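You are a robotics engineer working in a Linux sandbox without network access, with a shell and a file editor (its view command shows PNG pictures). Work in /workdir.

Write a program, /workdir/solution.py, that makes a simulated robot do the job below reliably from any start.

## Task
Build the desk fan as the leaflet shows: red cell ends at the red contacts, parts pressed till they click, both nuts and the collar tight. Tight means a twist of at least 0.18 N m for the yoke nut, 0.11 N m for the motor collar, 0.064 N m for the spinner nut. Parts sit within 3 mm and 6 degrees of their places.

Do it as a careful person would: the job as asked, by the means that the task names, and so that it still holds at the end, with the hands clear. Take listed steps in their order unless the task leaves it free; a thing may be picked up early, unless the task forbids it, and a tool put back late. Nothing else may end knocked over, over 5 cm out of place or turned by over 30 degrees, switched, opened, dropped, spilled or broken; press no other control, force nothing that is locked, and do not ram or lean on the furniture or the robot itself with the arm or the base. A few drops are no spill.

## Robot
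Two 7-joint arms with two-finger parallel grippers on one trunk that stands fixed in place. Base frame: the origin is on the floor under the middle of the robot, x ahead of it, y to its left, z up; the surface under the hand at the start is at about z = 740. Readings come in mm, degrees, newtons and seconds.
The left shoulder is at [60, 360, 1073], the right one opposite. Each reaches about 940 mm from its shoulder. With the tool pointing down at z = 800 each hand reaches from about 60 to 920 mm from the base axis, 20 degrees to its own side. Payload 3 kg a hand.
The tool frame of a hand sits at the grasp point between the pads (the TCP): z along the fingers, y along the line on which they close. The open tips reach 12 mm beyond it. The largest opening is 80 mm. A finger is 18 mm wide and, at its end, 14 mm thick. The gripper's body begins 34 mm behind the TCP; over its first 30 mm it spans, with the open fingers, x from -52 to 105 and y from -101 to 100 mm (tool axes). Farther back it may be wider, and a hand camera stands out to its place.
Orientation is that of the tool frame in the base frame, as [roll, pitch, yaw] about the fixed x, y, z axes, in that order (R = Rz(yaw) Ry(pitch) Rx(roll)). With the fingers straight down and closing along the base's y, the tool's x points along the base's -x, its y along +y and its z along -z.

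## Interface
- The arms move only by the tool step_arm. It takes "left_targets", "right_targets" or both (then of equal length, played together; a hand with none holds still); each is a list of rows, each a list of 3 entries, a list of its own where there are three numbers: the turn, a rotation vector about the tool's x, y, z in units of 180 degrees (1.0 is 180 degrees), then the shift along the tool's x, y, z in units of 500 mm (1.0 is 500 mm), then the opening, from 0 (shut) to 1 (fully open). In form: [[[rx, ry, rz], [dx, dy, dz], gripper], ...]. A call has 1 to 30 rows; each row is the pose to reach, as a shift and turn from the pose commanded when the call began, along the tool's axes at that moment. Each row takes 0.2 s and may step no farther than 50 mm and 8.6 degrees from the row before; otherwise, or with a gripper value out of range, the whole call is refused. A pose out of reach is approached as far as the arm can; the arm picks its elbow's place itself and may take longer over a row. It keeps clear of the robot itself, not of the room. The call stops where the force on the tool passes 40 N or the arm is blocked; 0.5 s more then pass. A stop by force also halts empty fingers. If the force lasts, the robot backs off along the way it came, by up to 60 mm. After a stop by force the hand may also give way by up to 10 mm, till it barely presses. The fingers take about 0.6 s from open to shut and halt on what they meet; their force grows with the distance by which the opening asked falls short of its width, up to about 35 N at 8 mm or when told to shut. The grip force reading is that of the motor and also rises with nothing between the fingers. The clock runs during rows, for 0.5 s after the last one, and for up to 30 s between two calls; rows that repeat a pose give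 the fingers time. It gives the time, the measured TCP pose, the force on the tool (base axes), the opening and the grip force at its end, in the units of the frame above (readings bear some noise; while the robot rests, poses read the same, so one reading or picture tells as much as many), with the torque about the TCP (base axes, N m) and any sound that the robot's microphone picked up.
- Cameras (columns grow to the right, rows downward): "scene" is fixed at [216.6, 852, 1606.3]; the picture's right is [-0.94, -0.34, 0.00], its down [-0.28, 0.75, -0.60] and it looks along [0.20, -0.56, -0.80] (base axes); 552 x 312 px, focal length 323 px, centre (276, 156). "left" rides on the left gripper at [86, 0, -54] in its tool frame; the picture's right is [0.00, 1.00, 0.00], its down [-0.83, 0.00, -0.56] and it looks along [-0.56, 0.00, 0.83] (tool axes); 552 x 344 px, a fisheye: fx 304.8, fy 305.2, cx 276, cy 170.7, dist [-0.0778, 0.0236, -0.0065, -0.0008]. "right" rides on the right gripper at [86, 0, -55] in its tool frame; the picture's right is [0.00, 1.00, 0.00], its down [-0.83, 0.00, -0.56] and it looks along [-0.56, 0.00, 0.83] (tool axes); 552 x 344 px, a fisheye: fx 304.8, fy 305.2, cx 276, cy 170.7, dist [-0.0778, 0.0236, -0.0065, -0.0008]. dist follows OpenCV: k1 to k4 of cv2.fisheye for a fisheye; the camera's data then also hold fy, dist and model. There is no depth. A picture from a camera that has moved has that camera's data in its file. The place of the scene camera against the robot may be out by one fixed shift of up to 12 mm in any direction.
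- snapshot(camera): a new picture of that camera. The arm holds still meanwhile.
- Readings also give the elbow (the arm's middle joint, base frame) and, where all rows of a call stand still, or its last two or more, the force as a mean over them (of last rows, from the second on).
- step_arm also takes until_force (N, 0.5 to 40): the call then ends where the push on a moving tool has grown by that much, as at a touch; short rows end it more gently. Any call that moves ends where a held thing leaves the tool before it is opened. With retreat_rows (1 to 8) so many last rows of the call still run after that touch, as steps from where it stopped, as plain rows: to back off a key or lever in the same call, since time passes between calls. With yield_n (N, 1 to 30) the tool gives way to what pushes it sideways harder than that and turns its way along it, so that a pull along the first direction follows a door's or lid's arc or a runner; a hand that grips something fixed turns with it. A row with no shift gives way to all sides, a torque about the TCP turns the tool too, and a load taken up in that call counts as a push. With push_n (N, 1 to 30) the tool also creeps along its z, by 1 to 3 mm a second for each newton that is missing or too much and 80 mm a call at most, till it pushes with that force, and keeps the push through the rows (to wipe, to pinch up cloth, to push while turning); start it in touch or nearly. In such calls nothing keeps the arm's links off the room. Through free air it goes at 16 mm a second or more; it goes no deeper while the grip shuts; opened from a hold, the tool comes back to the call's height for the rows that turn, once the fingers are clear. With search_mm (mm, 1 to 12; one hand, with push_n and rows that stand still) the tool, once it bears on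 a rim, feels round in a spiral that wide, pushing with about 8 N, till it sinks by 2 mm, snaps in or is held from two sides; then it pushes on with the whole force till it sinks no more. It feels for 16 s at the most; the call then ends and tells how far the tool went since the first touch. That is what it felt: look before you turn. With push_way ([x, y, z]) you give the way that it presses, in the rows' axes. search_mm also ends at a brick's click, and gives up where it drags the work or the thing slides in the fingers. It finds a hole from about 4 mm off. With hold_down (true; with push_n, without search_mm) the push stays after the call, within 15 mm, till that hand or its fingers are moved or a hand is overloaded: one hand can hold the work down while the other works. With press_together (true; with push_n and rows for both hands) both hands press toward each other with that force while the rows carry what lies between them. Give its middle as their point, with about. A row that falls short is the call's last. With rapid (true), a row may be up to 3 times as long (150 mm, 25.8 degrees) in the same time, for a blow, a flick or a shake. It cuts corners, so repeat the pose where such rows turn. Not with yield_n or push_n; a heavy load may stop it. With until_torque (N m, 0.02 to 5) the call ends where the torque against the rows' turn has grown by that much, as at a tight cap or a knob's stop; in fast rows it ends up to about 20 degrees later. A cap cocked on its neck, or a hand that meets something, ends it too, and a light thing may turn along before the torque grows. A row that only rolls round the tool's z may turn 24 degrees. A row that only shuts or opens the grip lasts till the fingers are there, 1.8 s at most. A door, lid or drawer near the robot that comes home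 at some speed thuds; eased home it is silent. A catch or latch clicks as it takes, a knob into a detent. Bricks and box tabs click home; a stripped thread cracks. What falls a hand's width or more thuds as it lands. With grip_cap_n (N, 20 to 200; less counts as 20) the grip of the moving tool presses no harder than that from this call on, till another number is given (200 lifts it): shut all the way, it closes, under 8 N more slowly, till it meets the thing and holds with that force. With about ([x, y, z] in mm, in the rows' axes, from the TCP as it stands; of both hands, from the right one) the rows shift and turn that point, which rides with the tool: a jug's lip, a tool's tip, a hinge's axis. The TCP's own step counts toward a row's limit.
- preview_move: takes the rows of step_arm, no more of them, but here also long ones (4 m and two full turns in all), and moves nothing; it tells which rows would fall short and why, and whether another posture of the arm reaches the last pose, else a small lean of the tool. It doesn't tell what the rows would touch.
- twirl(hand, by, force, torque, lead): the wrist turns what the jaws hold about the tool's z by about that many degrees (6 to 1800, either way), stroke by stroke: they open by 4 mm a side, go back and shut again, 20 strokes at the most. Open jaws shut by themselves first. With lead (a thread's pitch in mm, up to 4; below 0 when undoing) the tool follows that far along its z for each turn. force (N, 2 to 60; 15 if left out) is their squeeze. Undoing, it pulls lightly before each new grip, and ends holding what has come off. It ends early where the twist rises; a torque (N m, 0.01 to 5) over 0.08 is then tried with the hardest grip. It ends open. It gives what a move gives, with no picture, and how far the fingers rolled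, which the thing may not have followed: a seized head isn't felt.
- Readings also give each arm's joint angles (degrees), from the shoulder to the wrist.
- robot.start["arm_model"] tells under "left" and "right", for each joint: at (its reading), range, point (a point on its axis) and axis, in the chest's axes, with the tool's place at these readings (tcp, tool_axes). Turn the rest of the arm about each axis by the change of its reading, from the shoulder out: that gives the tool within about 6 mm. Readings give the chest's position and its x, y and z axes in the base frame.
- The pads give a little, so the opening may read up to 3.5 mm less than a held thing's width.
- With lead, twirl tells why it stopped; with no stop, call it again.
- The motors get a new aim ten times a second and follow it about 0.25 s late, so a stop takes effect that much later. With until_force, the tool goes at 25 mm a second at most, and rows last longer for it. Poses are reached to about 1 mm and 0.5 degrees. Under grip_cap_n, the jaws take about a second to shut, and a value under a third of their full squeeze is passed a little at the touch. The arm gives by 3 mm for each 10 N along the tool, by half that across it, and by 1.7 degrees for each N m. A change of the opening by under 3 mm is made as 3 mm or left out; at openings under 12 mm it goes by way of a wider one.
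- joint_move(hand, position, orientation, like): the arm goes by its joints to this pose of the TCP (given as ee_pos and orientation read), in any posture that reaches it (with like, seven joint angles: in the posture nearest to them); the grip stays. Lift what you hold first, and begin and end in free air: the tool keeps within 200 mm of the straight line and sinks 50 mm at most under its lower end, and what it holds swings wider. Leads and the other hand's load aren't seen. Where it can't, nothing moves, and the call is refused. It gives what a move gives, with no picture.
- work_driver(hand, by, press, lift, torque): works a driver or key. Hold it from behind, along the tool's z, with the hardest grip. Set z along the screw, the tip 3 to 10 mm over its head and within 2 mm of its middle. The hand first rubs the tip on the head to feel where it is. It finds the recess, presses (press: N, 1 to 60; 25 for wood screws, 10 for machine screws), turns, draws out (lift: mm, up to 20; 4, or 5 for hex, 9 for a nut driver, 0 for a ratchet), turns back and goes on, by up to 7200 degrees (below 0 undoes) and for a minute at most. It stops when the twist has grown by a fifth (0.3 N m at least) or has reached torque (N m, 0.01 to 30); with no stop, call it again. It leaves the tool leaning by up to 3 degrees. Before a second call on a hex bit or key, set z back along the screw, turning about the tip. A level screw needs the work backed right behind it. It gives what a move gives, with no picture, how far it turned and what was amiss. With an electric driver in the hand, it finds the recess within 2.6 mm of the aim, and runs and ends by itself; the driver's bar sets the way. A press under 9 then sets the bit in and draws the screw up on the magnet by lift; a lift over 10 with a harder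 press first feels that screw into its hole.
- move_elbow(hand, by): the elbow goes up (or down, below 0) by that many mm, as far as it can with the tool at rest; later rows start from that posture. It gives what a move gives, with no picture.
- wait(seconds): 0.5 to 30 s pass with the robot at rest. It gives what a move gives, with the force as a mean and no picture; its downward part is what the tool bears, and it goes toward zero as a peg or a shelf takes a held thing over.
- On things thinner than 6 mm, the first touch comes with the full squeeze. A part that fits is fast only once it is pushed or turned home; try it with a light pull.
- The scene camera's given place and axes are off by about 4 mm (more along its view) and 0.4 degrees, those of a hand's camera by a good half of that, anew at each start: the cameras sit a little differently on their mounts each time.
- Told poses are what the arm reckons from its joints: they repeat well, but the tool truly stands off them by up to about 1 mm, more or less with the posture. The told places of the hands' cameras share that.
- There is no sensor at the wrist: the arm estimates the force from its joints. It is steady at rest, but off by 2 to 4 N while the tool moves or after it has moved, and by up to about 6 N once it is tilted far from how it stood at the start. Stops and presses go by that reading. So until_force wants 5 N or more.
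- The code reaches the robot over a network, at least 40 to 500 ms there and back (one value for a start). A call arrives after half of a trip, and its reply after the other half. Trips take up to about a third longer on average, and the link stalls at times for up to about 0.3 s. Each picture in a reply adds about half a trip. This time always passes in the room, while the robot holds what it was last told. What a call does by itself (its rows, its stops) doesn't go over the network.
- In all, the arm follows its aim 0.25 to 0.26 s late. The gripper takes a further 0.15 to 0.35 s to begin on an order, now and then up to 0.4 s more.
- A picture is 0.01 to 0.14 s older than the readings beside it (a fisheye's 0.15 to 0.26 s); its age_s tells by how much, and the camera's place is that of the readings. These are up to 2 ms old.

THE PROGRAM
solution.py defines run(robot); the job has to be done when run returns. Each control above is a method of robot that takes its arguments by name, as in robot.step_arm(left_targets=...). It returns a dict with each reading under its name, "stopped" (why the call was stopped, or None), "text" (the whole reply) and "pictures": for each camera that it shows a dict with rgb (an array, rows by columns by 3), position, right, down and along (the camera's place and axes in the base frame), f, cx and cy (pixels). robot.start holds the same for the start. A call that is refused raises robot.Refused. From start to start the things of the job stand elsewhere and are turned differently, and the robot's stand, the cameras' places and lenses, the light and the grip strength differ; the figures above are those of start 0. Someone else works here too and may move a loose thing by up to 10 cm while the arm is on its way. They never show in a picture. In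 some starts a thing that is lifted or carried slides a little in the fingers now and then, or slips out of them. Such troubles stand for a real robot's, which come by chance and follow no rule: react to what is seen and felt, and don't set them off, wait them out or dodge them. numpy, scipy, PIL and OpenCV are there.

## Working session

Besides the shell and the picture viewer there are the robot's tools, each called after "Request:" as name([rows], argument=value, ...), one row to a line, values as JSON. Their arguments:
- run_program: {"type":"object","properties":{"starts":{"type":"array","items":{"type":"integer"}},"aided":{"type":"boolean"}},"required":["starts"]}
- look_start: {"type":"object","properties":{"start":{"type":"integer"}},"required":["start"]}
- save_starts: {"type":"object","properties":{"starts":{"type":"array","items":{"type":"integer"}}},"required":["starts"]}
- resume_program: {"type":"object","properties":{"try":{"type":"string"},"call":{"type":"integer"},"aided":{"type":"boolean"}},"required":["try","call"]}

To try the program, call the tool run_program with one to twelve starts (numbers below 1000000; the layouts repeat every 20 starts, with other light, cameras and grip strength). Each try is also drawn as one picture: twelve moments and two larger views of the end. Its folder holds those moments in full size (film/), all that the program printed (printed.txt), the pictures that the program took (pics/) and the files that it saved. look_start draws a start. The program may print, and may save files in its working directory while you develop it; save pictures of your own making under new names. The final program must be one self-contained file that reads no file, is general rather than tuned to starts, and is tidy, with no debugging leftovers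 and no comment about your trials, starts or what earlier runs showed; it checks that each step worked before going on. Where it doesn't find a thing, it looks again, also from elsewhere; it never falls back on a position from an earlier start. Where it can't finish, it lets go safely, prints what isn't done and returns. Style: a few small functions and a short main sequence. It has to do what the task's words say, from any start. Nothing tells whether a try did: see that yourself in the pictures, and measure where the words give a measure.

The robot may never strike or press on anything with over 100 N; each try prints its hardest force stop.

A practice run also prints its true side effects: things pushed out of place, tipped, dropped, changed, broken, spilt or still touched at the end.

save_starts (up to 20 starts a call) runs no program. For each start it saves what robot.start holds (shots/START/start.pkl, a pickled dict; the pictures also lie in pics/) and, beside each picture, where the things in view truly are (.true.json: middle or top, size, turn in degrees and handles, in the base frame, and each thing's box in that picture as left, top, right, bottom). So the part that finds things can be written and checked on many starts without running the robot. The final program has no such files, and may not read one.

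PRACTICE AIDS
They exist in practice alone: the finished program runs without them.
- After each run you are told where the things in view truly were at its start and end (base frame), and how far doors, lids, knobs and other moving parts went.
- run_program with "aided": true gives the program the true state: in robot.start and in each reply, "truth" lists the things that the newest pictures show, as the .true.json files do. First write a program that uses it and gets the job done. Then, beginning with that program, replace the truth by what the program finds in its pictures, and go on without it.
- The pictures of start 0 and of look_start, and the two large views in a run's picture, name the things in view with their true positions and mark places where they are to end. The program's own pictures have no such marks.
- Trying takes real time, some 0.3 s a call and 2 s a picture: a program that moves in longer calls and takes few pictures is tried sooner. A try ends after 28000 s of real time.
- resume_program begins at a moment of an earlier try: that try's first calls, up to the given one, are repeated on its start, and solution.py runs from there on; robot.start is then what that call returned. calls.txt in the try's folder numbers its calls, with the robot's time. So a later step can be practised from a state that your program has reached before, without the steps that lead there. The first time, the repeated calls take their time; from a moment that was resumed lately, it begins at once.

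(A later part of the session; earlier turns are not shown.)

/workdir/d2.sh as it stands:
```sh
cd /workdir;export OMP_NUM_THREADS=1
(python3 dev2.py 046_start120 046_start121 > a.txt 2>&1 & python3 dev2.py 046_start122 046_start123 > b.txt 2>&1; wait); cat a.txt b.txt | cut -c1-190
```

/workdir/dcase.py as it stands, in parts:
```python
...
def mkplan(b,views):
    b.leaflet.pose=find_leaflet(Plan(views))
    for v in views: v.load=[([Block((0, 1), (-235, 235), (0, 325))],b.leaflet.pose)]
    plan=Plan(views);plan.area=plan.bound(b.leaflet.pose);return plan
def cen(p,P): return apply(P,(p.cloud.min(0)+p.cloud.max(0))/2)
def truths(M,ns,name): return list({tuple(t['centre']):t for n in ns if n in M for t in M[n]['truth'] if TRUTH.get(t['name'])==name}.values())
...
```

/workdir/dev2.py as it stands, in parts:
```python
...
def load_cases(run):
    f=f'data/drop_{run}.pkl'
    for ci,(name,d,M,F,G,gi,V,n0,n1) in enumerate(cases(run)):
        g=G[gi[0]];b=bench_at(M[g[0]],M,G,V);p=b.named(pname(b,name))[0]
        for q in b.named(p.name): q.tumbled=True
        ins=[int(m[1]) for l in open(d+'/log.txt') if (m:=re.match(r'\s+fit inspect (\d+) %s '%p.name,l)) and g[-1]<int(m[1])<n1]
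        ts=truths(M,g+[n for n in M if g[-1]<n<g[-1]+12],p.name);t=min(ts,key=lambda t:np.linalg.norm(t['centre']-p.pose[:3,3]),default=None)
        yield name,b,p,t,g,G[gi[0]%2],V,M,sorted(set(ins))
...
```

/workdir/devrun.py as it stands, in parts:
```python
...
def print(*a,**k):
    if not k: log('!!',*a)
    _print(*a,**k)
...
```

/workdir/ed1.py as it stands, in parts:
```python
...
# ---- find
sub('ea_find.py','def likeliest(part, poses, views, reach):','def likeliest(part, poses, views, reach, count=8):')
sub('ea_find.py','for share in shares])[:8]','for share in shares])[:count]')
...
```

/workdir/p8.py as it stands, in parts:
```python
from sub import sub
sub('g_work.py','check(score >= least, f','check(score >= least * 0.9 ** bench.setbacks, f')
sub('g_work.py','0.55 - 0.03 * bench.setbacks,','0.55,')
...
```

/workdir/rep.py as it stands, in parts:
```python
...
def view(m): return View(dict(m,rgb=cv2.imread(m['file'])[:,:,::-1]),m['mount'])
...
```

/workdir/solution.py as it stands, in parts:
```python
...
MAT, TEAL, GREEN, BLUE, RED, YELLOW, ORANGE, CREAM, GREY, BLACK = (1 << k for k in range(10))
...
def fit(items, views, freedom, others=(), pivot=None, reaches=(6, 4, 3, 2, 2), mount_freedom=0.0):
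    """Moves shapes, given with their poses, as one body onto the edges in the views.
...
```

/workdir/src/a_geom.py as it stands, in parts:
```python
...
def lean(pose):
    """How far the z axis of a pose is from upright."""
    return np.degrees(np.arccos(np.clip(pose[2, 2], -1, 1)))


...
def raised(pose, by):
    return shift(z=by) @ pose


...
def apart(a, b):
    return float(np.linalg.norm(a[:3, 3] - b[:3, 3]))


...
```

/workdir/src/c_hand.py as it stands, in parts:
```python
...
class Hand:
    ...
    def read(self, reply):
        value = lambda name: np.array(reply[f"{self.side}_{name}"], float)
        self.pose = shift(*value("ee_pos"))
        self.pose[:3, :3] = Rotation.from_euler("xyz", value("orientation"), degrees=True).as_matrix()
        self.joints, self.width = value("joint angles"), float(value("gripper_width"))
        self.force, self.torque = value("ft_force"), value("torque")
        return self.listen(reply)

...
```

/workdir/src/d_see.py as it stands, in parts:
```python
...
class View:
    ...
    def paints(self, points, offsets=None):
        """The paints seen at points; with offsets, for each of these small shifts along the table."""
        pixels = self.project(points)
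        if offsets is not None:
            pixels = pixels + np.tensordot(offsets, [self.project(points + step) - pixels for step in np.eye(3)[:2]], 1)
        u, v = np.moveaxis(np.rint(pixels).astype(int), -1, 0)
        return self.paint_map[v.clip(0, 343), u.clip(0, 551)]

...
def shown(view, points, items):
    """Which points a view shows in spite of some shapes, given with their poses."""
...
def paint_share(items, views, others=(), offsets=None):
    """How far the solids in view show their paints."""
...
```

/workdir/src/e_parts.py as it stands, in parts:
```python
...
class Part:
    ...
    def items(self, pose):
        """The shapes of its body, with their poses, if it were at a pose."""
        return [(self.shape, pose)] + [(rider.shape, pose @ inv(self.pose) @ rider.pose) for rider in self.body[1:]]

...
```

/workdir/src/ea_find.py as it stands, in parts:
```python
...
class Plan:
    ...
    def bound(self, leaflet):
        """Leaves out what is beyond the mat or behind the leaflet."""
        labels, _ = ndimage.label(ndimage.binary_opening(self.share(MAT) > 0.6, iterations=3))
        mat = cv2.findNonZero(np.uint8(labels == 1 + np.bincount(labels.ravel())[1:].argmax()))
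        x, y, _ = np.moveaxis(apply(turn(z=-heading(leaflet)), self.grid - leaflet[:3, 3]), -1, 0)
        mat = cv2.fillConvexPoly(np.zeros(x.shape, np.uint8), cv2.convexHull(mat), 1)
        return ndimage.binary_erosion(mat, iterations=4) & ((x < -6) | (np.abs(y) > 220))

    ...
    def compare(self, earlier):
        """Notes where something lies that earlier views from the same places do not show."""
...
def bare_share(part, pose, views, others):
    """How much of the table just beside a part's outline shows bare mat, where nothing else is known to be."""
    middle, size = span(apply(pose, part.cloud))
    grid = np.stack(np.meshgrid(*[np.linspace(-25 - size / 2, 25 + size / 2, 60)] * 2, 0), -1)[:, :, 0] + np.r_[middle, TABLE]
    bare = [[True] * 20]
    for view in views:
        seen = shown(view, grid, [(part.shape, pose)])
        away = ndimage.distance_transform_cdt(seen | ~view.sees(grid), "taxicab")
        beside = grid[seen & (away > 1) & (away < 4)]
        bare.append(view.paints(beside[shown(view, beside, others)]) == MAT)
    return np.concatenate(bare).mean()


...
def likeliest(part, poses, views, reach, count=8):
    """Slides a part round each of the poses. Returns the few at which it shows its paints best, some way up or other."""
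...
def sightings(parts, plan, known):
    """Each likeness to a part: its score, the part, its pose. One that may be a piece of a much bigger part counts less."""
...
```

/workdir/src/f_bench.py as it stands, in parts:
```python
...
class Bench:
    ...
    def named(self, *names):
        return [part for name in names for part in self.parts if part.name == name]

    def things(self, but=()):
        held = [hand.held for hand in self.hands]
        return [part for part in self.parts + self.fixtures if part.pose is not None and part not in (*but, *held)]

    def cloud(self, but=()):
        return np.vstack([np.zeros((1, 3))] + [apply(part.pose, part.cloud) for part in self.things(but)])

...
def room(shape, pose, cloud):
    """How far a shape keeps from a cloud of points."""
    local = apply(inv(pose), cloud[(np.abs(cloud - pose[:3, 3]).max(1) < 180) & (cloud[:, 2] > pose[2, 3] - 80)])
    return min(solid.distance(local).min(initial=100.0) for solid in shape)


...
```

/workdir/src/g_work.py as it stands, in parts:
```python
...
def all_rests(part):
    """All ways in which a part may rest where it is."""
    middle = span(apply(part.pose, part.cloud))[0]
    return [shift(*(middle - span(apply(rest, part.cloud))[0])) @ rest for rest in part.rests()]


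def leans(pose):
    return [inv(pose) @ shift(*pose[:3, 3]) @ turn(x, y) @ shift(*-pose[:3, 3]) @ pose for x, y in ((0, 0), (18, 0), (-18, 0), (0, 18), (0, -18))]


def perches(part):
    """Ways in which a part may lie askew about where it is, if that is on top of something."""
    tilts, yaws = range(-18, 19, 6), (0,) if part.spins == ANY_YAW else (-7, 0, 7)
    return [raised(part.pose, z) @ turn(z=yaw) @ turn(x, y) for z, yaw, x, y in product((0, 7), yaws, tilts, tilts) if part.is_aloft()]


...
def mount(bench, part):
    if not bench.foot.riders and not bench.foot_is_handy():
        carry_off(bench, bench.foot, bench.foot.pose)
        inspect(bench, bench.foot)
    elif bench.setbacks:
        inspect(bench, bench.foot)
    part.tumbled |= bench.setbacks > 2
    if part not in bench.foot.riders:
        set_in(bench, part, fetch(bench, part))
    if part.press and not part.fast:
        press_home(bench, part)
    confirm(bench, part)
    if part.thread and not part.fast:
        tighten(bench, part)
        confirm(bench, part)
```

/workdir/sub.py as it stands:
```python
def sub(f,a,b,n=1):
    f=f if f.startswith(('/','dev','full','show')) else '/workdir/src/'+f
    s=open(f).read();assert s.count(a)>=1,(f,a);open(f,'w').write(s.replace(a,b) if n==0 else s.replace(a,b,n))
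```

```bash
cd /workdir && cat dev2.py devrun.py devbench.py full.py drop.py; cat sur.py ins.py mock.py
```

```text
# dev2.py RUN.. : offline score of the search for fallen parts; caches the plans
from dcase import *
def pname(b,name): return max((q.name for q in b.parts if name.startswith(q.name)),key=len)
def load_cases(run):
    f=f'data/drop_{run}.pkl'
    for ci,(name,d,M,F,G,gi,V,n0,n1) in enumerate(cases(run)):
        g=G[gi[0]];b=bench_at(M[g[0]],M,G,V);p=b.named(pname(b,name))[0]
        for q in b.named(p.name): q.tumbled=True
        ins=[int(m[1]) for l in open(d+'/log.txt') if (m:=re.match(r'\s+fit inspect (\d+) %s '%p.name,l)) and g[-1]<int(m[1])<n1]
        ts=truths(M,g+[n for n in M if g[-1]<n<g[-1]+12],p.name);t=min(ts,key=lambda t:np.linalg.norm(t['centre']-p.pose[:3,3]),default=None)
        yield name,b,p,t,g,G[gi[0]%2],V,M,sorted(set(ins))
if __name__=='__main__':
  for run in sys.argv[1:]:
    photos={}
    for name,b,p,t,g,g0,V,M,ins in load_cases(run):
        if os.environ.get('C') and not re.search(os.environ['C'],name): continue
        plan=mkplan(b,[V(n) for n in g]);plan.compare([V(n) for n in g0]);t0=time.time()
        S=list(sightings(b.named(p.name),plan,b.things()));c=np.array(t['centre']) if t else p.pose[:3,3]
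        others=[q for q in b.things([p]) if q.name in(p.name,'weight','yoke nut','cap','collar','motor','knob','badge','spinner nut','button')]
        S=sorted(((s,P) for s,_,P in S if all(np.hypot(*(cen(p,P)-cen(q,q.pose))[:2])>20 for q in others)),key=lambda e:-e[0])
        near=[(s,P) for s,P in S if np.hypot(*(cen(p,P)-c)[:2])<15];far=[(s,P) for s,P in S if np.hypot(*(cen(p,P)-c)[:2])>=15]
        f=lambda L:f'{L[0][0]:.2f} e{np.linalg.norm(cen(p,L[0][1])-c):.0f} l{lean(L[0][1]):.0f}' if L else '-'
        nov=[(round(np.linalg.norm(a-c[:2])),round(s)) for a,s in map(span,plan.novelties())]
        out=f"{name:18s} tilt {t and t['tilt']} near {f(near)} | far {f(far)} | nov {sorted(nov)[:3]} {len(nov)} {time.time()-t0:.0f}s"
        for n in ins:
            ns=[k for k in sorted(M) if k>=n][:3 if len(p.attitudes())>1 else 2];views=[V(k) for k in ns]
            if all(v.sees(c[None],30)[0] and np.linalg.norm(v.eye-c)<220 for v in views) and t and all(np.linalg.norm(np.array(u['centre'])-c)<3 for u in truths(M,ns,p.name) if np.linalg.norm(np.array(u['centre'])-c)<60):
                p.pose=near[0][1] if near else p.pose;dev.look_round=lambda *a:views;sc=[];m0=dev.measure;t0=time.time()
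                dev.measure=lambda *a,**k:sc.append(m0(*a[:4],0,*a[5:],**k)) or sc[-1]
                inspect(b,p);dev.measure=m0
                out+=f' || ins {sc[0]:.2f} {sc[-1]:.2f} e{np.linalg.norm(cen(p,p.pose)-c):.1f} l{lean(p.pose):.0f} {time.time()-t0:.0f}s';break
        print(out,flush=True)

# ================= dev harness
import pickle,os,time,traceback
np.set_printoptions(precision=1,suppress=True,linewidth=200)
LOG=open('log.txt','w',buffering=1)
DETAIL=open('detail.txt','w',buffering=1)
def log(*a): print(*[f'{x:.2f}' if isinstance(x,float) else x for x in a],file=LOG)
class Spy:
    def __init__(s,robot,n=0): s.r=robot;s.start=robot.start;s.Refused=robot.Refused;s.n=n;s.truth={};s.clock=0;s.note(robot.start);s.verbose=False
    def note(s,rep):
        s.fresh=rep.get('truth',[]);names=set(t['name'] for t in rep.get('truth',[]))
        for n in names: s.truth[n]=[t for t in rep['truth'] if t['name']==n]
    def __getattr__(s,k):
        def f(**kw):
            rep=getattr(s.r,k)(**kw);s.n+=1;s.note(rep);s.clock=rep.get('clock',s.clock)
            extra={a:b for a,b in rep.items() if not a.startswith(('left_','right_','chest','left joints','right joints','stops so')) and a not in('text','pictures','truth','clock','arm_model','taken') and b is not None and not a.startswith('stopped in')}
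            if 'stopped' in extra: extra['stopped']=extra['stopped'][11:].split('; the comm')[0].replace('the force on the tool changed by as much as was asked','touch')
            for sd in('left','right'):
                if (sd+'_targets' in kw or kw.get('hand')==sd) and sd+'_ee_pos' in rep:
                    print(s.n,s.clock,k,sd[0],len(kw.get(sd+'_targets',[])),{a:b for a,b in kw.items() if 'targets' not in a and a not in('push_way','hand','like','position','orientation')} or '',rep[sd+'_ee_pos'],rep[sd+'_orientation'],'F',rep[sd+'_ft_force'],'T',rep[sd+'_torque'],'w',rep[sd+'_gripper_width'],rep[sd+'_gripper_force'],extra or '',file=DETAIL)
            if extra.get('stopped','').endswith('touch') and len(extra)==1: extra=None
            if extra: log('   #',s.n,k,extra)
            return rep
        return f
def overlay(view,items,centre,size,out=400,others=()):
    c=view.project(np.array(centre,float));h=size/2*305/np.linalg.norm(view.eye-centre);s=out/(2*h)
    M=np.array([[s,0,out/2-s*c[0]],[0,s,out/2-s*c[1]]])
    im=cv2.warpAffine(view.rgb,M,(out,out),flags=cv2.INTER_CUBIC).clip(0,255).astype(np.uint8)
    for k,(shape,pose) in enumerate(items):
        P,_=visible_edges(shape,pose,view,[it for j,it in enumerate(items) if j!=k]+list(others))
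        for u in (view.project(apply(pose,P))*s+M[:,2]):
            cv2.circle(im,(int(round(u[0])),int(round(u[1]))),1,[(255,0,255),(255,255,0),(0,255,255)][k%3],-1)
    return im
_fit=fit;FITS=[]
_look=Hand.look
def look(self):
    p=self.listen(self.robot.snapshot(camera=self.side))['pictures'][self.side];p=dict(p,tool=self.pose,width=self.width)
    v=View(p,self.mount_error,self.load());v.n=SPY.n;v.meta={k:x for k,x in p.items() if k!='rgb'};v.meta['mount']=self.mount_error;v.meta['side']=self.side
    v.meta['parts']=[(q.name,q.pose,q in BENCH.foot.riders) for q in BENCH.parts];v.meta['held']=(self.held and BENCH.parts.index(self.held),self.hold)
    v.meta['truth']=SPY.fresh
    META[SPY.n]=v.meta;cv2.imwrite(f'p{SPY.n:04d}.png',p['rgb'][:,:,::-1])
    return v
Hand.look=look;META={}
_measure=measure
def measure(bench,part,views,freedom,*a,**o):
    import sys
    who=sys._getframe(1).f_code.co_name;b=part.pose;t=time.time()
    least=a[0] if a else o.pop('least',0);keep=[(p,p.pose) for p in (part,*part.riders)]
    sh=_measure(bench,part,views,freedom,0,*a[1:],**o);d=part.pose
    pv=o.get('pivot');pv=shift(*b[:3,3]) if pv is None else pv;m=inv(pv)@d@inv(b)@pv
    log('  fit',who,views[0].n,part.name,len(part.riders) or '','share',float(sh),'moved',m[:3,3],rotvec(m),f'z{part.rested(d)[2,3]-d[2,3]:+.1f}' if freedom[2] and who in('pick','inspect','follow_foot','line_up') and part is not bench.left.held else '',f'{time.time()-t:.0f}s' if time.time()-t>3 else '',err(part,views[-1]))
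    for v in views: FITS.append((v.n,[(bench.parts.index(p),p.pose) for p in (part,*part.riders)],sh))
    if sh<least*.9**bench.setbacks:
        for p,q in keep: p.pose=q
        raise Trouble(f"the {part.name} is not where it should be")
    return sh
def centre(part,pose=None):
    c=(part.cloud.min(0)+part.cloud.max(0))/2;return apply(part.pose if pose is None else pose,c)
def err(part,view):
    ts=[t for t in view.meta['truth'] if TRUTH.get(t['name'])==part.name]
    if not ts: return ''
    c=centre(part);t=min(ts,key=lambda t:np.linalg.norm(c-t['centre']))
    return f"err {c-t['centre']}"+(f" y{wrap(heading(part.pose)-t['yaw'],90):.1f}" if part.spins!=ANY_YAW else '')+(f" tilt{t['tilt']}" if t['tilt'] else '')
_print=print
def print(*a,**k):
    if not k: log('!!',*a)
    _print(*a,**k)
_fetch,_pick,_mount=fetch,pick,mount
def pick(b,part,move,*a):
    tl=lambda T:round(np.degrees(np.arcsin(T[2,0])))
    log(' pick',part.name,move.hand.side,'tilt',tl(move.pick),tl(move.goal@inv(move.source)@move.pick),'stage',part.stage(move.source),'home' if move.home else move.goal[:2,3]);_pick(b,part,move,*a);log('   width',move.hand.width)
def mount(b,part):
    save_state(b,'before '+part.name)
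    try: _mount(b,part)
    except Trouble: log(traceback.format_exc().splitlines()[-7:-1:2] if 0 else '');raise
HK=('aim','opening','mount_error','hold','held_width','clicks','pose','joints','width','force','torque')
def save_state(bench,name):
    ix=lambda p:p and bench.parts.index(p)
    st=dict(n=SPY.n,start={k:v for k,v in START.items() if k!='pictures'},parts=[p.pose for p in bench.parts],fast=[(p.fast,p.tumbled,p.turned) for p in bench.parts],riders=[ix(p) for p in bench.foot.riders],fix=[f.pose for f in bench.fixtures],spots=bench.spots,
      photos={k:v.astype(np.uint8) for k,v in bench.photos.items()} if 'weight' in name else None,surveys=bench.surveys,hands=[({k:getattr(h,k) for k in HK},ix(h.held),h in bench.parked) for h in bench.hands])
    pickle.dump(st,open(f'state{SPY.n}.pkl','wb'));log('== state',name,'call',SPY.n,'t',float(SPY.clock))
    pickle.dump((META,FITS),open('meta.pkl','wb'))
def restore(b,st):
    for p,a in zip(b.parts,st['parts']): p.pose=a
    for p,a in zip(b.parts,st['fast']): p.fast,p.tumbled,p.turned=a if isinstance(a,tuple) else (a,False,0)
    b.foot.riders=[b.parts[k] for k in st['riders']]
    for p in b.foot.riders: p.seated=True
    for f,a in zip(b.fixtures,st['fix']): f.pose=a
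    b.spots,b.surveys=st['spots'],st['surveys'];b.photos={k:v.astype(float) for k,v in (st.get('photos') or {}).items()}
    for h,(d,held,parked) in zip(b.hands,st['hands']):
        h.__dict__.update(d);h.held=held and b.parts[held]
        if parked: b.parked.add(h)
def begin(robot,state=None):
    global SPY,BENCH,START
    st=state and pickle.loads(__import__('base64').b64decode(state))
    SPY=Spy(robot,st['n'] if st else 0)
    if st: SPY.start=st['start']
    START=SPY.start;BENCH=b=Bench(SPY)
    if st: restore(b,st)
    return b
def finish():
    pickle.dump((META,FITS),open('meta.pkl','wb'));log('end call',SPY.n,'t',float(SPY.clock))
def tell(hand,goal,what=''):
    e=(hand.pose-goal)[:3,3];log('  ',what,'off',e,'rot',rotvec(hand.pose@inv(goal)),'F',hand.force,'T',np.round(hand.torque*100),'w',hand.width)

def truth(*names):
    log('   truth',[(TRUTH.get(n,n),t['centre'],t['yaw'],t['tilt']) for n,ts in SPY.truth.items() if TRUTH.get(n) in names for t in ts])
# dev only: truth -> poses
TRUTH={'desk fan foot':'foot','steel weight':'weight','teal yoke':'yoke','teal rotor':'rotor','green cell':'cell','control board':'board','foot cover':'cover','teal button':'button','speed knob':'knob','yoke nut':'yoke nut','fan drum':'drum','pivot cap':'cap','fan motor':'motor','motor collar':'collar','spinner nut':'spinner nut','fan guard':'guard','hub cap':'badge'}
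def truth_poses(part,t):
    c=t['centre'];H=part.cloud[:,2].max()
    if part.name=='cell': return [shift(*c)@turn(z=t['yaw'])@turn(x=-90)]
    if part.lying and t['tilt']>45:
        off=0 if part.name=='board' else 90
        return [part.rested(shift(*c)@turn(z=t['yaw']+off+k)@turn(x=s*part.lying[0])@shift(z=-H/2)) for s,k in (((1,0),(-1,0)) if part.name=='board' else ((1,0),))]
    return [shift(c[0],c[1],TABLE)@turn(z=t['yaw']+(90 if part.name=='cap' else 0))]
def set_truth(bench,things):
    for name in set(t['name'] for t in things):
        ts=[t for t in things if t['name']==name];ps=[p for p in bench.parts if p.name==TRUTH.get(name,'badge')]
        for p,t in zip(ps,ts): p.pose=truth_poses(p,t)[0]
def run(robot):
    b=begin(robot,STATE)
    try:
        if not STATE:
            insist(b,find_all);insist(b,calibrate,b.right,b.named('guard','cover','foot'));insist(b,calibrate,b.left,b.named('foot'));insist(b,find_all)
        for part in b.parts[1:]:
            if part not in b.foot.riders or (part.thread or part.press) and not part.fast:
                insist(b,mount,part)
        save_state(b,'done')
    except Trouble as t: print('Not done from',part.name if 'part' in dir() else 'start',t)
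    except Exception: log(traceback.format_exc());print('crash')
    for step in (let_go, lambda bench: bench.park(bench.left)):
        with suppress(Trouble, robot.Refused): step(b)
    finish()
CASES=[('board','cover',60),('weight','cover',42),('cell','guard',55),('knob','cover',45),('yoke nut','rotor',35),('cap','guard',40),
       ('motor','guard',60),('badge','rotor',35),('collar','guard',60),('button','guard',42),('spinner nut','cover',40),('weight','foot',40),
       ('board','guard',40),('cell','cover',60),('yoke nut','cover',62),('cap','cover',45),('motor','rotor',40),('cell','foot',35),
       ('board','tray',20),('weight','tray',10),('knob','rotor',40),('collar','rotor',45),('spinner nut','guard',45),('board','foot',35)]
def case(b,part,target,off):
    if not case.dropped:
        inspect(b,part);move=next(b.put_downs(part,part.pose),None);check(move,'no move')
        pick(b,part,move);h=move.hand;a=np.radians(case.angle)
        at=target.pose[:3,3]+[off*np.cos(a),off*np.sin(a),0]
        if h is b.right and at[1]>250 or h is b.left and at[1]<-100:
            pass
        goal=shift(*at[:2],target.points()[:,2].max()*0+min(target.points()[:,2].max(),775)+45)@upright(turn(z=h.chain.bearing(shift(*at))))@np.eye(4)
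        goal=shift(*goal[:3,3])@turn(z=swing_and_twist(h.pose)[1])@DOWN
        b.travel(h,goal);part.pose,part.tumbled=part.rested(h.pose@h.hold),True;h.held=None;h.grip(80);case.dropped=True
        raise Trouble('dropped on purpose')
    for _ in range(4):
        inspect(b,part);truth(part.name);log('   believed',centre(part),'lean',lean(part.pose),part.is_aloft())
        if not part.is_aloft(): return
        move=next(b.put_downs(part,part.pose),None)
        if not move: log('   make room');make_room(b,part);continue
        pick(b,part,move);put_down(b,move)
    raise Trouble('still aloft')
def run(robot):
    b=begin(robot,STATE)
    try:
        insist(b,find_all);insist(b,calibrate,b.right,b.named('guard','cover','foot'));insist(b,calibrate,b.left,b.named('foot'));insist(b,find_all)
        k={(671,236):0,(532,109):1,(665,184):2,(504,165):3}
        k=min(k.items(),key=lambda e:np.hypot(*(b.foot.pose[:2,3]-e[0])))[1]
        for n,(name,target,off) in enumerate(CASES[6*k:6*k+6]):
            case.dropped=False;case.angle=200+77*n;part=b.named(name)[0];target=b.tray if target=='tray' else b.named(target)[0]
            log('== case',name,target.name,SPY.n);pickle.dump((META,FITS),open('meta.pkl','wb'))
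            try: insist(b,case,part,target,off);print('ok',name,target.name,b.setbacks)
            except Trouble: print('FAILED',name,target.name);let_go(b)
    except Exception: log(traceback.format_exc());print('crash')
    for step in (let_go, lambda bench: bench.park(bench.left)):
        with suppress(Trouble, robot.Refused): step(b)
    finish()
# sur.py RUN.. : replay all surveys of runs, compare with truth
from dev import *
import sys,time
exec(open('devbench.py').read())
only=os.environ.get('N')
for d in sorted(sum([glob.glob(f'runs/{r}*') for r in sys.argv[1:]],[])):
    M,F=pickle.load(open(d+'/meta.pkl','rb'));fitted={n for n,_,_ in F}
    ns=[n for n in sorted(M) if abs(M[n]['tool'][2,3]-1050)<4 and n not in fitted];groups=[]
    for n in ns:
        if groups and n-groups[-1][-1]<7 and not (M[n]['side']=='right' and M[groups[-1][-1]]['side']=='left'): groups[-1].append(n)
        else: groups.append([n])
    groups=[g for g in groups if len(g)>8]
    for gi,g in enumerate(groups):
        if only and gi not in eval(only): continue
        t0=time.time();parts=make_parts();fx=make_fixtures();m=M[g[0]]
        for p,(nm,P,r) in zip(parts,m['parts']):
            p.pose=P
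            if r: parts[0].riders.append(p);p.seated=True
        V=[View(dict(M[k],rgb=cv2.imread(f'{d}/p{k:04d}.png')[:,:,::-1]),M[k]['mount']) for k in g]
        fx[0].pose=find_leaflet(Plan(V))
        for v in V: v.load=[([Block((0, 1), (-235, 235), (0, 325))],fx[0].pose)]
        plan=Plan(V);plan.area=plan.bound(fx[0].pose)
        T={}
        for k in g:
            for t in M[k]['truth']: T[(t['name'],tuple(np.round(np.array(t['centre'])/8)))]=t
        if gi:
            cs=[t for k in groups[0] for t in M[k]['truth'] if t['name']=='green cell']
            if cs: c=np.array([t['centre'] for t in cs]);c=(c.min(0)+c.max(0))/2;fx[1].pose=shift(*c[:2],TABLE)@turn(z=cs[0]['yaw'])
        loose=[p for p in parts if p not in parts[0].riders]
        Fo=identify(loose,plan,[p for p in parts+fx if p.pose is not None]);out=[]
        for p in loose:
            if p not in Fo: out.append('NO '+p.name);continue
            P=Fo[p];has=[t for t in T.values() if TRUTH.get(t['name'])==p.name]
            if not has: continue
            c=centre_=apply(P,(p.cloud.max(0)+p.cloud.min(0))/2);t_=min(has,key=lambda t:np.hypot(*(c[:2]-t['centre'][:2])));e=np.hypot(*(c[:2]-t_['centre'][:2]))
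            mm=(f' d{e:.0f}' if e>8 else '')+(' L' if p.side and abs(lean(P)-t_['tilt'])>25 else '')
            if mm: out.append(p.name+mm)
        print(d[5:],gi,g[0],f'{time.time()-t0:.0f}s',out,np.round(fx[0].pose[:2,3]),flush=True)
# ins.py 'names' RUN..: replay first inspections (blind start) and compare with truth
from dev import *
import re
exec(open('devbench.py').read())
class B:
    setbacks=0
    def things(s,but=()): return [] if but else [s.p]
for d in sorted(sum([glob.glob(f'runs/{r}_*') for r in sys.argv[2:]],[])):
    M,F=pickle.load(open(d+'/meta.pkl','rb'));last=None;out=[]
    for l in open(d+'/log.txt'):
        m=re.match(r'\s+fit inspect (\d+) (%s) +share'%sys.argv[1],l)
        if m and m[1]!=last:
            last=m[1];n=int(last);b=B();parts=make_parts();ns=[nn for nn,L,sh in F];i=ns.index(n);k=F[i][1][0][0];p=b.p=parts[k]
            ns=ns[i:i+(3 if len(p.attitudes())>1 else 2)];ns=sorted(set(ns));old=[P for nn,L,sh in F if nn==n for k,P in L][-1]
            cen=(p.cloud.min(0)+p.cloud.max(0))/2;c=apply(old,cen)
            ts=[t for k in ns for t in M[k]['truth'] if TRUTH.get(t['name'])==p.name and np.hypot(*(c[:2]-t['centre'][:2]))<12]
            if not ts or abs(lean(old)-90)<80 and not p.side and not p.beds: continue
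            views=[View(dict(M[k],rgb=cv2.imread(f'{d}/p{k:04d}.png')[:,:,::-1]),M[k]['mount']) for k in ns];p.pose=M[n]['parts'][parts.index(p)][1]
            s=measure(b,p,views,leeway(p,5),0,likeliest(p,all_rests(p),views,9,16),reaches=(14,9,5,3,2));measure(b,p,views,leeway(p,1,.5),reaches=(4,3,2))
            e=np.linalg.norm(apply(p.pose,cen)-ts[0]['centre']);a=min(angle_between(p.pose@turn(z=z),old) for z in p.spins)
            out.append(f'{p.name[:3]}{100*s:.0f}'+(f'[{n} e{e:.1f} a{a:.0f}]' if e>2.2 or a>8 else ''))
    print(d[5:],' '.join(out),flush=True)
# mock.py STARTS : the whole job on an ideal kinematic robot (planner and logic test)
exec(open("dev.py").read())
exec(open('devbench.py').read())
import time,json,traceback,os
V=os.environ.get('V')
def log(*a):
    if V: print(*a)
def truth(*a): pass
class Mock:
    class Refused(Exception): pass
    def __init__(s,n):
        s.start=load(n);s.st={k:v for k,v in s.start.items() if k!='pictures'};s.clock=0;s.n=0;s.turned=0;s.swings=0;s.need=1e9;s.short=[]
    def attach(s,b): s.b=b;s.aim={h.side:h.pose for h in b.hands};s.j={h.side:h.joints for h in b.hands};s.want=30
    def reply(s,h,w=None,**k):
        T=s.aim[h.side];s.n+=1
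        s.st.update({h.side+'_ee_pos':T[:3,3],h.side+'_orientation':Rotation.from_matrix(T[:3,:3]).as_euler('xyz',degrees=True),h.side+'_joint angles':s.j[h.side]})
        if w is not None: s.st[h.side+'_gripper_width']=w if w>0 else s.want
        return dict(s.st,stopped=None,**k)
    def step_arm(s,**k):
        h=s.b.left if 'left_targets' in k else s.b.right;rows=k[h.side+'_targets'];A=s.aim[h.side];prev=A;assert 1<=len(rows)<=30
        for r,d,w in rows:
            T=A@shift(*np.array(d)*500)@turn(*np.array(r)*180);rv=rotvec(inv(prev)@T);assert 0<=w<=1
            assert apart(T,prev)<=50 and (np.linalg.norm(rv)<=8.6 or np.linalg.norm(rv[:2])<.01 and apart(T,prev)<.01 and abs(rv[2])<=24),(apart(T,prev),rv)
            j=h.chain.solve(T,s.j[h.side]);prev=T
            if j is None: s.short.append(T[:3,3].round())
            else: s.j[h.side]=j
        s.aim[h.side]=T;s.clock+=.2*len(rows)+.8
        if 'push_n' in k: s.turned+=max(0,rotvec(inv(A)@T)[2])
        s.st['left_torque']=[0,0,.7*('push_n' in k and s.turned>s.need)]
        return s.reply(h,w*80,heard='snap' if 'push_n' in k else None)
    def joint_move(s,hand,position,orientation,like):
        h=getattr(s.b,hand);T=shift(*position);T[:3,:3]=Rotation.from_euler('xyz',orientation,degrees=True).as_matrix();s.aim[hand]=T;s.j[hand]=np.array(like);s.clock+=5;s.swings+=1
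        return s.reply(h)
Hand.look=lambda s:None
def measure(bench,part,*a,**k): return 1
def regard(b,h,*a): return None
def likeliest(*a): return []
def rim_clarity(*a): return 0
def calibrate(bench,hand,parts): look_round(bench, [hand], parts[bench.setbacks%len(parts)].pose[:3, 3] + 15 * UP, 190, 4)
def displace(b,p,rng,pose,far,out=False):
    for _ in range(300):
        a=rng.uniform(0,6.3) if not out else np.radians(b.left.chain.bearing(p.pose))+rng.normal(0,.5+_/50);q=shift(far*np.cos(a),far*np.sin(a))@pose
        if cKDTree(b.cloud([p])[:,:2]).query(apply(q,p.cloud)[:,:2])[0].min()>15 and np.linalg.norm(b.spots-q[:2,3],axis=1).min()<50: p.pose=q;return
def survey(b):
    if b.spots is None:
        poses,b.leaflet.pose,b.spots=pickle.load(open(f'data/lay{S}.pkl','rb'))
        for p,q in zip(b.parts,poses): p.pose=q;p.settle()
        cells=[p.pose for p in b.parts if p.beds];b.tray.pose = shift(*(cells[0] + cells[1])[:2, 3] / 2, TABLE) @ turn(z=heading(cells[0]))
        rng=np.random.default_rng(S+int(os.environ.get('SEED',0))*100)
        if os.environ.get('F'): displace(b,b.foot,rng,b.foot.pose,100,True)
        if os.environ.get('T'):
          for p in b.parts[1:]:
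            p.tumbled=True;A=p.attitudes();k=len(A)-1 if p.beds else rng.integers(len(A)>1,len(A))
            displace(b,p,rng,shift(*p.pose[:2,3])@turn(z=rng.uniform(0,360))@A[k],rng.uniform(20,100))
_pick,_tighten,_win=pick,tighten,stroke_window
def pick(b,part,m):
    tl=lambda T:round(np.degrees(np.arcsin(T[2,0])));R.want=m.width-.8
    pl=m.goal@inv(m.source)@m.pick;SEQ.append((f'({part.name})' if part is not p else '')+f'{m.hand.side[0]}{tl(m.pick)}'+(f'/{tl(pl)}' if tl(m.pick)!=tl(pl) else '')+(f'd{too_low(pl):.0f}' if too_low(pl)>2 else ''));_pick(b,part,m)
def tighten(b,p): R.turned=0;R.need=p.thread.turns*360;p.pose=p.home;_tighten(b,p)
def stroke_window(*a):
    r=_win(*a)
    if f'w{r[1]}' not in SEQ: SEQ.append(f'w{r[1]}')
    return r
_print=print
def print(*a): SEQ.append('!'+a[0][9:]) if str(a[0]).startswith('Setback') else _print(*a,flush=True)
for S in map(int,sys.argv[1:]):
    R=Mock(S);b=Bench(R);R.attach(b);OUT=[];SEQ=[];T0=time.time()
    try:
        insist(b,find_all);insist(b,calibrate,b.right,b.named('guard','cover','foot'));insist(b,calibrate,b.left,b.named('foot'))
        for p in b.parts[1:]:
            SEQ=[];t0=time.time()
            try: insist(b,mount,p)
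            except Trouble:
                SEQ=['FAIL']+sorted(set(SEQ));p.pose=p.home
                if p not in b.foot.riders: b.foot.riders.append(p)
            if R.short: SEQ.append(f'short{R.short[0]}');R.short=[]
            if SEQ!=['l0'] or time.time()-t0>8: OUT.append(p.name+':'+'>'.join(SEQ)+(f'({time.time()-t0:.0f}s)' if time.time()-t0>8 else ''))
    except Exception: _print(traceback.format_exc().splitlines()[-5:],set(SEQ))
    print(S,f'r{np.linalg.norm(b.foot.pose[:2,3]-[60,360]):.0f} t{R.clock:.0f} sw{R.swings} cpu{time.time()-T0:.0f}',' '.join(OUT))
```

```bash
cd /workdir && C='weight' bash d2.sh; ls runs | tail -40
```

```text
weight cover       tilt 0 near 0.52 e19 l0 | far 0.22 e105 l90 | nov [(17, 75), (55, 126), (56, 118)] 4 2s || ins 0.51 0.49 e18.7 l0 4s
weight foot        tilt 90 near 0.94 e2 l90 | far 0.34 e273 l90 | nov [(4, 53), (153, 55), (223, 62)] 10 3s || ins 0.63 0.64 e2.4 l89 4s
weight tray        tilt 40 near 0.47 e6 l90 | far 0.25 e267 l90 | nov [(15, 74), (496, 54)] 2 2s || ins 0.39 0.37 e6.7 l21 3s
039_start91
040_start92
040_start93
040_start94
040_start95
040_start97
040_start99
041_start100
041_start101
041_start102
041_start103
041_start104
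041_start105
041_start106
041_start107
042_start103
043_start108
043_start109
043_start110
043_start111
043_start112
043_start113
043_start114
043_start115
044_start116
044_start117
044_start118
044_start119
044_start120
044_start121
044_start122
044_start123
044_start124
044_start125
045_start119
045_start121
046_start120
046_start121
046_start122
046_start123
```

```bash
cd /workdir && export OMP_NUM_THREADS=1 && cat > wc1.py <<'E'
from dev2 import *
for run in ['046_start120','046_start121','046_start122','046_start123']:
  for name,b,p,t,g,g0,V,M,ins in load_cases(run):
    if name!='weight cover': continue
    print(run,t,ins,[ (k,[(u['centre'],u['tilt']) for u in truths(M,[k],'weight')]) for k in sorted(M) if g[0]<=k<g[-1]+40])
    print('cover',b.named('cover')[0].pose[:3,3])
    n=ins[0];ns=[k for k in sorted(M) if k>=n][:3]
    cv2.imwrite('v/wc.png',np.vstack([V(k).rgb[:,:,::-1] for k in ns]))
E
python3 wc1.py
```

```text
046_start120 {'name': 'steel weight', 'centre': [476.0, 381.0, 768.0], 'size': [37.0, 37.0, 20.0], 'yaw': -89.0, 'tilt': 0, 'foot_top_z': [758.0, 778.0]} [193, 228, 248] [(168, [([476.0, 381.0, 768.0], 0)]), (170, [([476.0, 381.0, 768.0], 0)]), (172, [([476.0, 381.0, 768.0], 0)]), (174, [([476.0, 381.0, 768.0], 0)]), (176, [([476.0, 381.0, 768.0], 0)]), (178, [([476.0, 381.0, 768.0], 0)]), (181, [([476.0, 381.0, 768.0], 0)]), (183, [([476.0, 381.0, 768.0], 0)]), (185, [([476.0, 381.0, 768.0], 0)]), (187, [([476.0, 381.0, 768.0], 0)]), (189, [([476.0, 381.0, 768.0], 0)]), (191, [([476.0, 381.0, 768.0], 0)]), (193, [([476.0, 381.0, 768.0], 0)]), (195, [([476.0, 381.0, 768.0], 0)]), (197, [([476.0, 381.0, 768.0], 0)]), (203, [([476.0, 381.0, 768.0], 0)]), (205, [([476.0, 381.0, 768.0], 0)]), (207, [([476.0, 381.0, 768.0], 0)]), (209, [([476.0,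 381.0, 768.0], 0)]), (211, [([476.0, 381.0, 768.0], 0)]), (213, [([476.0, 381.0, 768.0], 0)]), (216, [([476.0, 381.0, 768.0], 0)]), (218, [([476.0, 381.0, 768.0], 0)]), (220, [([476.0, 381.0, 768.0], 0)]), (222, [([476.0, 381.0, 768.0], 0)]), (224, [([476.0, 381.0, 768.0], 0)]), (226, [([476.0, 381.0, 768.0], 0)]), (228, [([476.0, 381.0, 768.0], 0)]), (230, [([476.0, 381.0, 768.0], 0)])]
cover [471.7  423.71 740.4 ][ WARN:0@0.457] global loadsave.cpp:1063 imwrite_ Unsupported depth image for selected encoder is fallbacked to CV_8U.
```

View /workdir/v/wc.png

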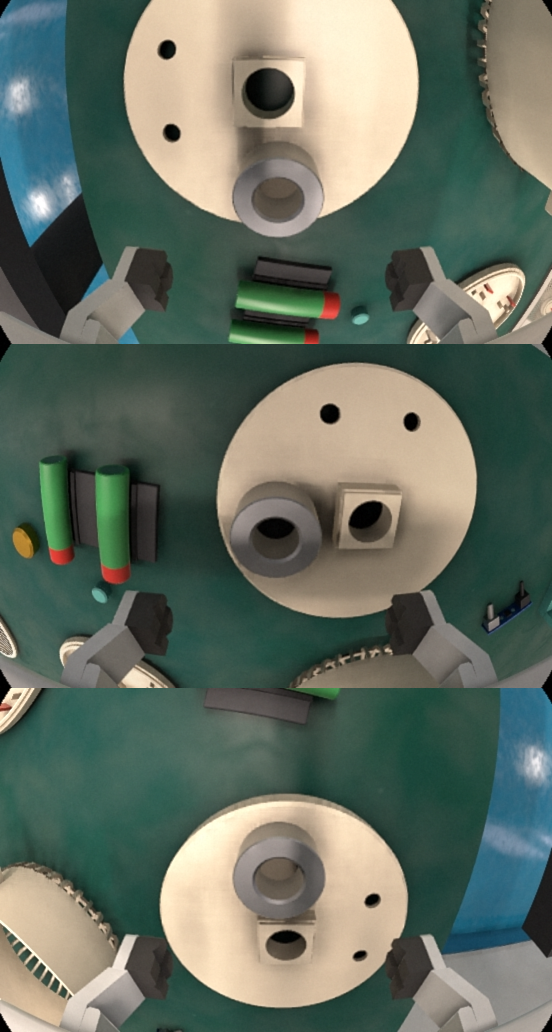

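```bash
cd /workdir && export OMP_NUM_THREADS=1 && cat > wc1.py <<'E'
from dev2 import *
for run in ['046_start120']:
  for name,b,p,t,g,g0,V,M,ins in load_cases(run):
    if name!='weight cover': continue
    plan=mkplan(b,[V(n) for n in g]);plan.compare([V(n) for n in g0])
    c=np.array(t['centre'])
    S=[(s,P) for s,_,P in sightings(b.named(p.name),plan,b.things()) if np.hypot(*(cen(p,P)-c)[:2])<15]
    for s,P in S: print(round(s,2),cen(p,P).round(1),lean(P).round())
    p.pose=S[0][1];print('room',room(p.shape,p.pose,b.cloud([p])))
    n=ins[0];views=[V(k) for k in sorted(M) if k>=n][:3]
    others=[q.item for q in b.things([p]) if apart(q.pose,p.pose)<250]
    st=likeliest(p,all_rests(p)+perches(p),views,9,16)
    for lift in (4,10,16,22): st+=likeliest(p,[raised(r,lift)@tl for r in all_rests(p) for tl in leans(r)],views,9)
    R=[]
    for s in [p.pose]+st:
        m,e,l=fit(p.items(s),views,(5,)*6,others,reaches=(14,9,5,3,2));P=m@s
        pa=paint_share(p.items(P),views,others);ba=bare_share(p,P,views,others)
        R.append((round(e*np.sqrt(pa*l)*ba,2),round(e,2),round(pa,2),l,round(ba,2),(cen(p,s)-c).round(),(cen(p,P)-c).round(),lean(P).round()))
    for r in sorted(R,key=lambda r:-r[0])[:6]: print(r)
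    print()
    for r in sorted(R,key=lambda r:np.linalg.norm(r[6]))[:6]: print(r)
E
python3 wc1.py
```

```text
0.52 [475.7 382.2 749.5] 0.0
room -3.3049873044732294
(np.float64(9.54), np.float64(0.52), np.float32(0.99), 345, np.float64(1.0), array([ -0.,   1., -18.]), array([  1.,   1., -20.]), np.float64(2.0))
(np.float64(9.46), np.float64(0.51), np.float32(0.98), 345, np.float64(1.0), array([ -0.,   4., -19.]), array([  1.,   1., -20.]), np.float64(2.0))
(np.float64(9.16), np.float64(0.75), np.float32(0.96), 507, np.float64(0.55), array([-0.,  4.,  3.]), array([ 1.,  1., -1.]), np.float64(2.0))
(np.float64(9.07), np.float64(0.74), np.float32(0.97), 507, np.float64(0.55), array([-0.,  6., -3.]), array([ 1.,  1., -1.]), np.float64(2.0))
(np.float64(8.15), np.float64(0.67), np.float32(0.97), 466, np.float64(0.57), array([-0.,  3., -3.]), array([ 1.,  1., -1.]), np.float64(2.0))
(np.float64(7.79), np.float64(0.61), np.float32(0.96), 495, np.float64(0.58), array([1., 3., 3.]), array([ 1.,  1., -2.]), np.float64(2.0))

(np.float64(3.78), np.float64(0.31), np.float32(0.93), 388, np.float64(0.65), array([ 1.,  1., -1.]), array([-0., -0.,  1.]), np.float64(104.0))
(np.float64(3.17), np.float64(0.28), np.float32(0.97), 434, np.float64(0.55), array([-0.,  1.,  2.]), array([1., 1., 0.]), np.float64(85.0))
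(np.float64(8.15), np.float64(0.67), np.float32(0.97), 466, np.float64(0.57), array([-0.,  3., -3.]), array([ 1.,  1., -1.]), np.float64(2.0))
(np.float64(9.07), np.float64(0.74), np.float32(0.97), 507, np.float64(0.55), array([-0.,  6., -3.]), array([ 1.,  1., -1.]), np.float64(2.0))
(np.float64(9.16), np.float64(0.75), np.float32(0.96), 507, np.float64(0.55), array([-0.,  4.,  3.]), array([ 1.,  1., -1.]), np.float64(2.0))
(np.float64(7.79), np.float64(0.61), np.float32(0.96), 495, np.float64(0.58), array([1., 3., 3.]), array([ 1.,  1., -2.]), np.float64(2.0))
```

```bash
cd /workdir && export OMP_NUM_THREADS=1 && python3 - <<'E'
from sub import sub
sub('ea_find.py','''    """How much of the table just beside a part's outline shows bare mat, where nothing else is known to be."""''','''    """How much of the table just beside a part's outline shows bare mat, or is hidden by other things."""''')
sub('ea_find.py','''        bare.append(view.paints(beside[shown(view, beside, others)]) == MAT)''','''        bare.append((view.paints(beside) == MAT) | ~shown(view, beside, others))''')
sub('g_work.py','''    part.tumbled |= bench.setbacks > 2
''','''    part.tumbled = bench.setbacks > 2 or any(twin.tumbled for twin in bench.named(part.name))
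''')
s=open('devrun.py').read()
s=s.replace("photos={k:v.astype(np.uint8) for k,v in bench.photos.items()} if 'weight' in name else None,","")
s=s.replace(";b.photos={k:v.astype(float) for k,v in (st.get('photos') or {}).items()}","")
open('devrun.py','w').write(s)
s=open('sur.py').read()
s=s.replace("plan.area=plan.bound(fx[0].pose)","plan.area=plan.bound(fx[0].pose);plan.compare(V)")
open('sur.py','w').write(s)
E
cat dev.py | head -30; bash d2.sh
```

```text
import os;os.environ["OMP_NUM_THREADS"]=os.environ["OPENBLAS_NUM_THREADS"]="1"
import pickle,glob,sys
src=''.join(open(f).read() for f in sorted(glob.glob('/workdir/src/[a-y]*_*.py')))
exec(src)
from tools import sheet,load
np.set_printoptions(precision=2,suppress=True,linewidth=200)
def overlay(view,items,centre,size,out=480,others=()):
    """crop of about size mm around centre with outlines"""
    c=view.project(np.array(centre,float));h=size/2*305/np.linalg.norm(view.eye-centre);s=out/(2*h)
    M=np.array([[s,0,out/2-s*c[0]],[0,s,out/2-s*c[1]]])
    im=cv2.warpAffine(view.rgb,M,(out,out),flags=cv2.INTER_CUBIC).clip(0,255).astype(np.uint8)
    for k,(shape,pose) in enumerate(items):
        P,_=visible_edges(shape,pose,view,[it for j,it in enumerate(items) if j!=k]+list(others))
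        for u in (view.project(apply(pose,P))*s+M[:,2]):
            cv2.circle(im,(int(round(u[0])),int(round(u[1]))),1,[(255,0,255),(255,255,0),(0,255,255)][k%3],-1)
    return im
def ortho(view,pose,z,half,px=4,grid=10):
    g=np.arange(-half,half,1/px);X,Y=np.meshgrid(g,-g)
    m=view.project(apply(pose,np.dstack([X,Y,z+0*X]))).astype(np.float32)
    im=cv2.remap(view.rgb,m,None,cv2.INTER_CUBIC).clip(0,255).astype(np.uint8)
    if grid:
      for a in np.arange(-(half//grid)*grid,half,grid):
        for b in np.arange(-(half//grid)*grid,half,grid):
            cv2.circle(im,(int((a+half)*px),int((b+half)*px)),2 if a==0 or b==0 else 1,(255,0,255),-1)
    return im
def fitdims(make,d0,pose,views,free=(5,5,2,0,0,5),mount=0,reaches=(5,4,3,2,2,2,2),sig=3,others=()):
    """fits the numbers of a shape, with its pose and the mount"""
    d=np.array(d0,float);n=len(d);spread=np.maximum(np.r_[free,np.broadcast_to(mount,6),np.broadcast_to(sig,n)],1e-3);tot=np.zeros(12+n)
    def allpts(d,eye):
        L=[l for s in make(*d) for l in s.outline(eye)];return L
board cover        tilt 101 near 0.63 e3 l106 | far - | nov [(10, 65)] 1 5s || ins 0.56 0.55 e1.1 l96 14s
weight cover       tilt 0 near 0.52 e19 l0 | far 0.22 e105 l90 | nov [(17, 75), (55, 126), (56, 118)] 4 2s || ins 0.74 0.71 e1.7 l2 4s
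cell guard         tilt 102 near 0.69 e2 l100 | far - | nov [(4, 81), (394, 57), (401, 46)] 7 2s
knob cover         tilt 0 near 1.02 e21 l180 | far - | nov [(42, 132), (44, 29), (53, 132)] 9 2s || ins 0.73 0.75 e1.6 l3 4s
yoke nut rotor     tilt 13 near 0.77 e4 l0 | far 0.43 e211 l180 | nov [(7, 59), (211, 57), (301, 8)] 10 4s || ins 0.58 0.63 e0.9 l15 4s
cap guard          tilt 92 near 0.77 e11 l90 | far 0.44 e23 l0 | nov [(2, 51), (77, 11), (96, 86)] 11 4s || ins 0.65 0.62 e1.1 l89 5s
motor guard        tilt 95 near 0.57 e7 l90 | far 0.42 e33 l45 | nov [(12, 66)] 1 3s || ins 0.60 0.60 e1.8 l95 6s
badge rotor        tilt None near - | far 0.47 e29 l90 | nov [(23, 38), (108, 79)] 2 1s
collar guard       tilt 21 near 0.65 e10 l0 | far 0.42 e143 l95 | nov [(1, 65), (158, 69), (262, 36)] 3 2s || ins 0.71 0.70 e0.7 l20 4s
button guard       tilt 5 near 0.43 e13 l0 | far 0.16 e540 l90 | nov [(3, 19), (111, 57), (122, 64)] 4 1s || ins 0.47 0.48 e1.3 l5 4s
spinner nut cover  tilt 0 near 0.93 e19 l180 | far - | nov [(2, 31), (367, 145), (460, 38)] 5 1s || ins 0.65 0.69 e0.9 l3 4s
weight foot        tilt 90 near 0.94 e2 l90 | far 0.34 e273 l90 | nov [(4, 53), (153, 55), (223, 62)] 10 3s || ins 0.63 0.64 e2.4 l89 4s
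board guard        tilt 107 near 0.40 e13 l101 | far 0.21 e426 l101 | nov [(11, 65)] 1 4s || ins 0.60 0.63 e1.4 l107 11s
cell cover         tilt 12 near 0.77 e3 l90 | far - | nov [(4, 72), (93, 58), (357, 10)] 4 1s
yoke nut cover     tilt 0 near 0.96 e19 l180 | far 0.25 e190 l90 | nov [(5, 58), (74, 75), (169, 60)] 6 3s || ins 0.65 0.66 e0.4 l1 5s
cap cover          tilt 90 near 0.76 e3 l180 | far 0.45 e206 l11 | nov [(2, 44), (110, 71), (190, 58)] 5 3s
motor rotor        tilt 90 near 0.73 e0 l90 | far 0.32 e344 l90 | nov [(13, 71), (113, 58), (175, 74)] 6 4s || ins 0.43 0.52 e0.6 l90 2s
cell foot          tilt 70 near 0.68 e5 l90 | far - | nov [(4, 79), (168, 65), (174, 148)] 8 2s
board tray         tilt 101 near 0.32 e7 l5 | far - | nov [(4, 59)] 1 5s || ins 0.65 0.65 e2.6 l101 13s
weight tray        tilt 40 near 0.47 e6 l90 | far 0.25 e267 l90 | nov [(15, 74), (496, 54)] 2 2s || ins 0.39 0.37 e6.7 l21 3s
knob rotor         tilt 14 near 0.88 e4 l0 | far - | nov [(1, 31), (296, 66), (617, 48)] 4 2s || ins 0.77 0.76 e2.3 l16 4s
collar rotor       tilt 18 near 0.87 e8 l0 | far 0.35 e18 l0 | nov [(4, 68), (85, 29), (219, 62)] 5 3s || ins 0.69 0.70 e1.5 l17 5s
spinner nut guard  tilt None near 0.94 e8 l0 | far 0.17 e23 l90 | nov [(10, 38), (100, 30), (110, 69)] 8 1s
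board foot         tilt 101 near 0.56 e2 l101 | far 0.26 e182 l122 | nov [(5, 57), (126, 33), (172, 68)] 6 7s || ins 0.64 0.64 e2.8 l101 13s
```

```bash
cd /workdir && export OMP_NUM_THREADS=1 && (N='(0,1)' python3 sur.py 043 > a.txt 2>&1 & (python3 ins.py 'weight|cap|collar|yoke nut|motor|knob|button|badge|spinner nut|board' 043 > b.txt 2>&1; python3 mock.py 7 >> b.txt 2>&1); wait); cat a.txt b.txt | cut -c1-220
```

```text
Still running in the background as job /tmp/bash_jobs.1000/1dfb5e754e73 (pid 16231).
```

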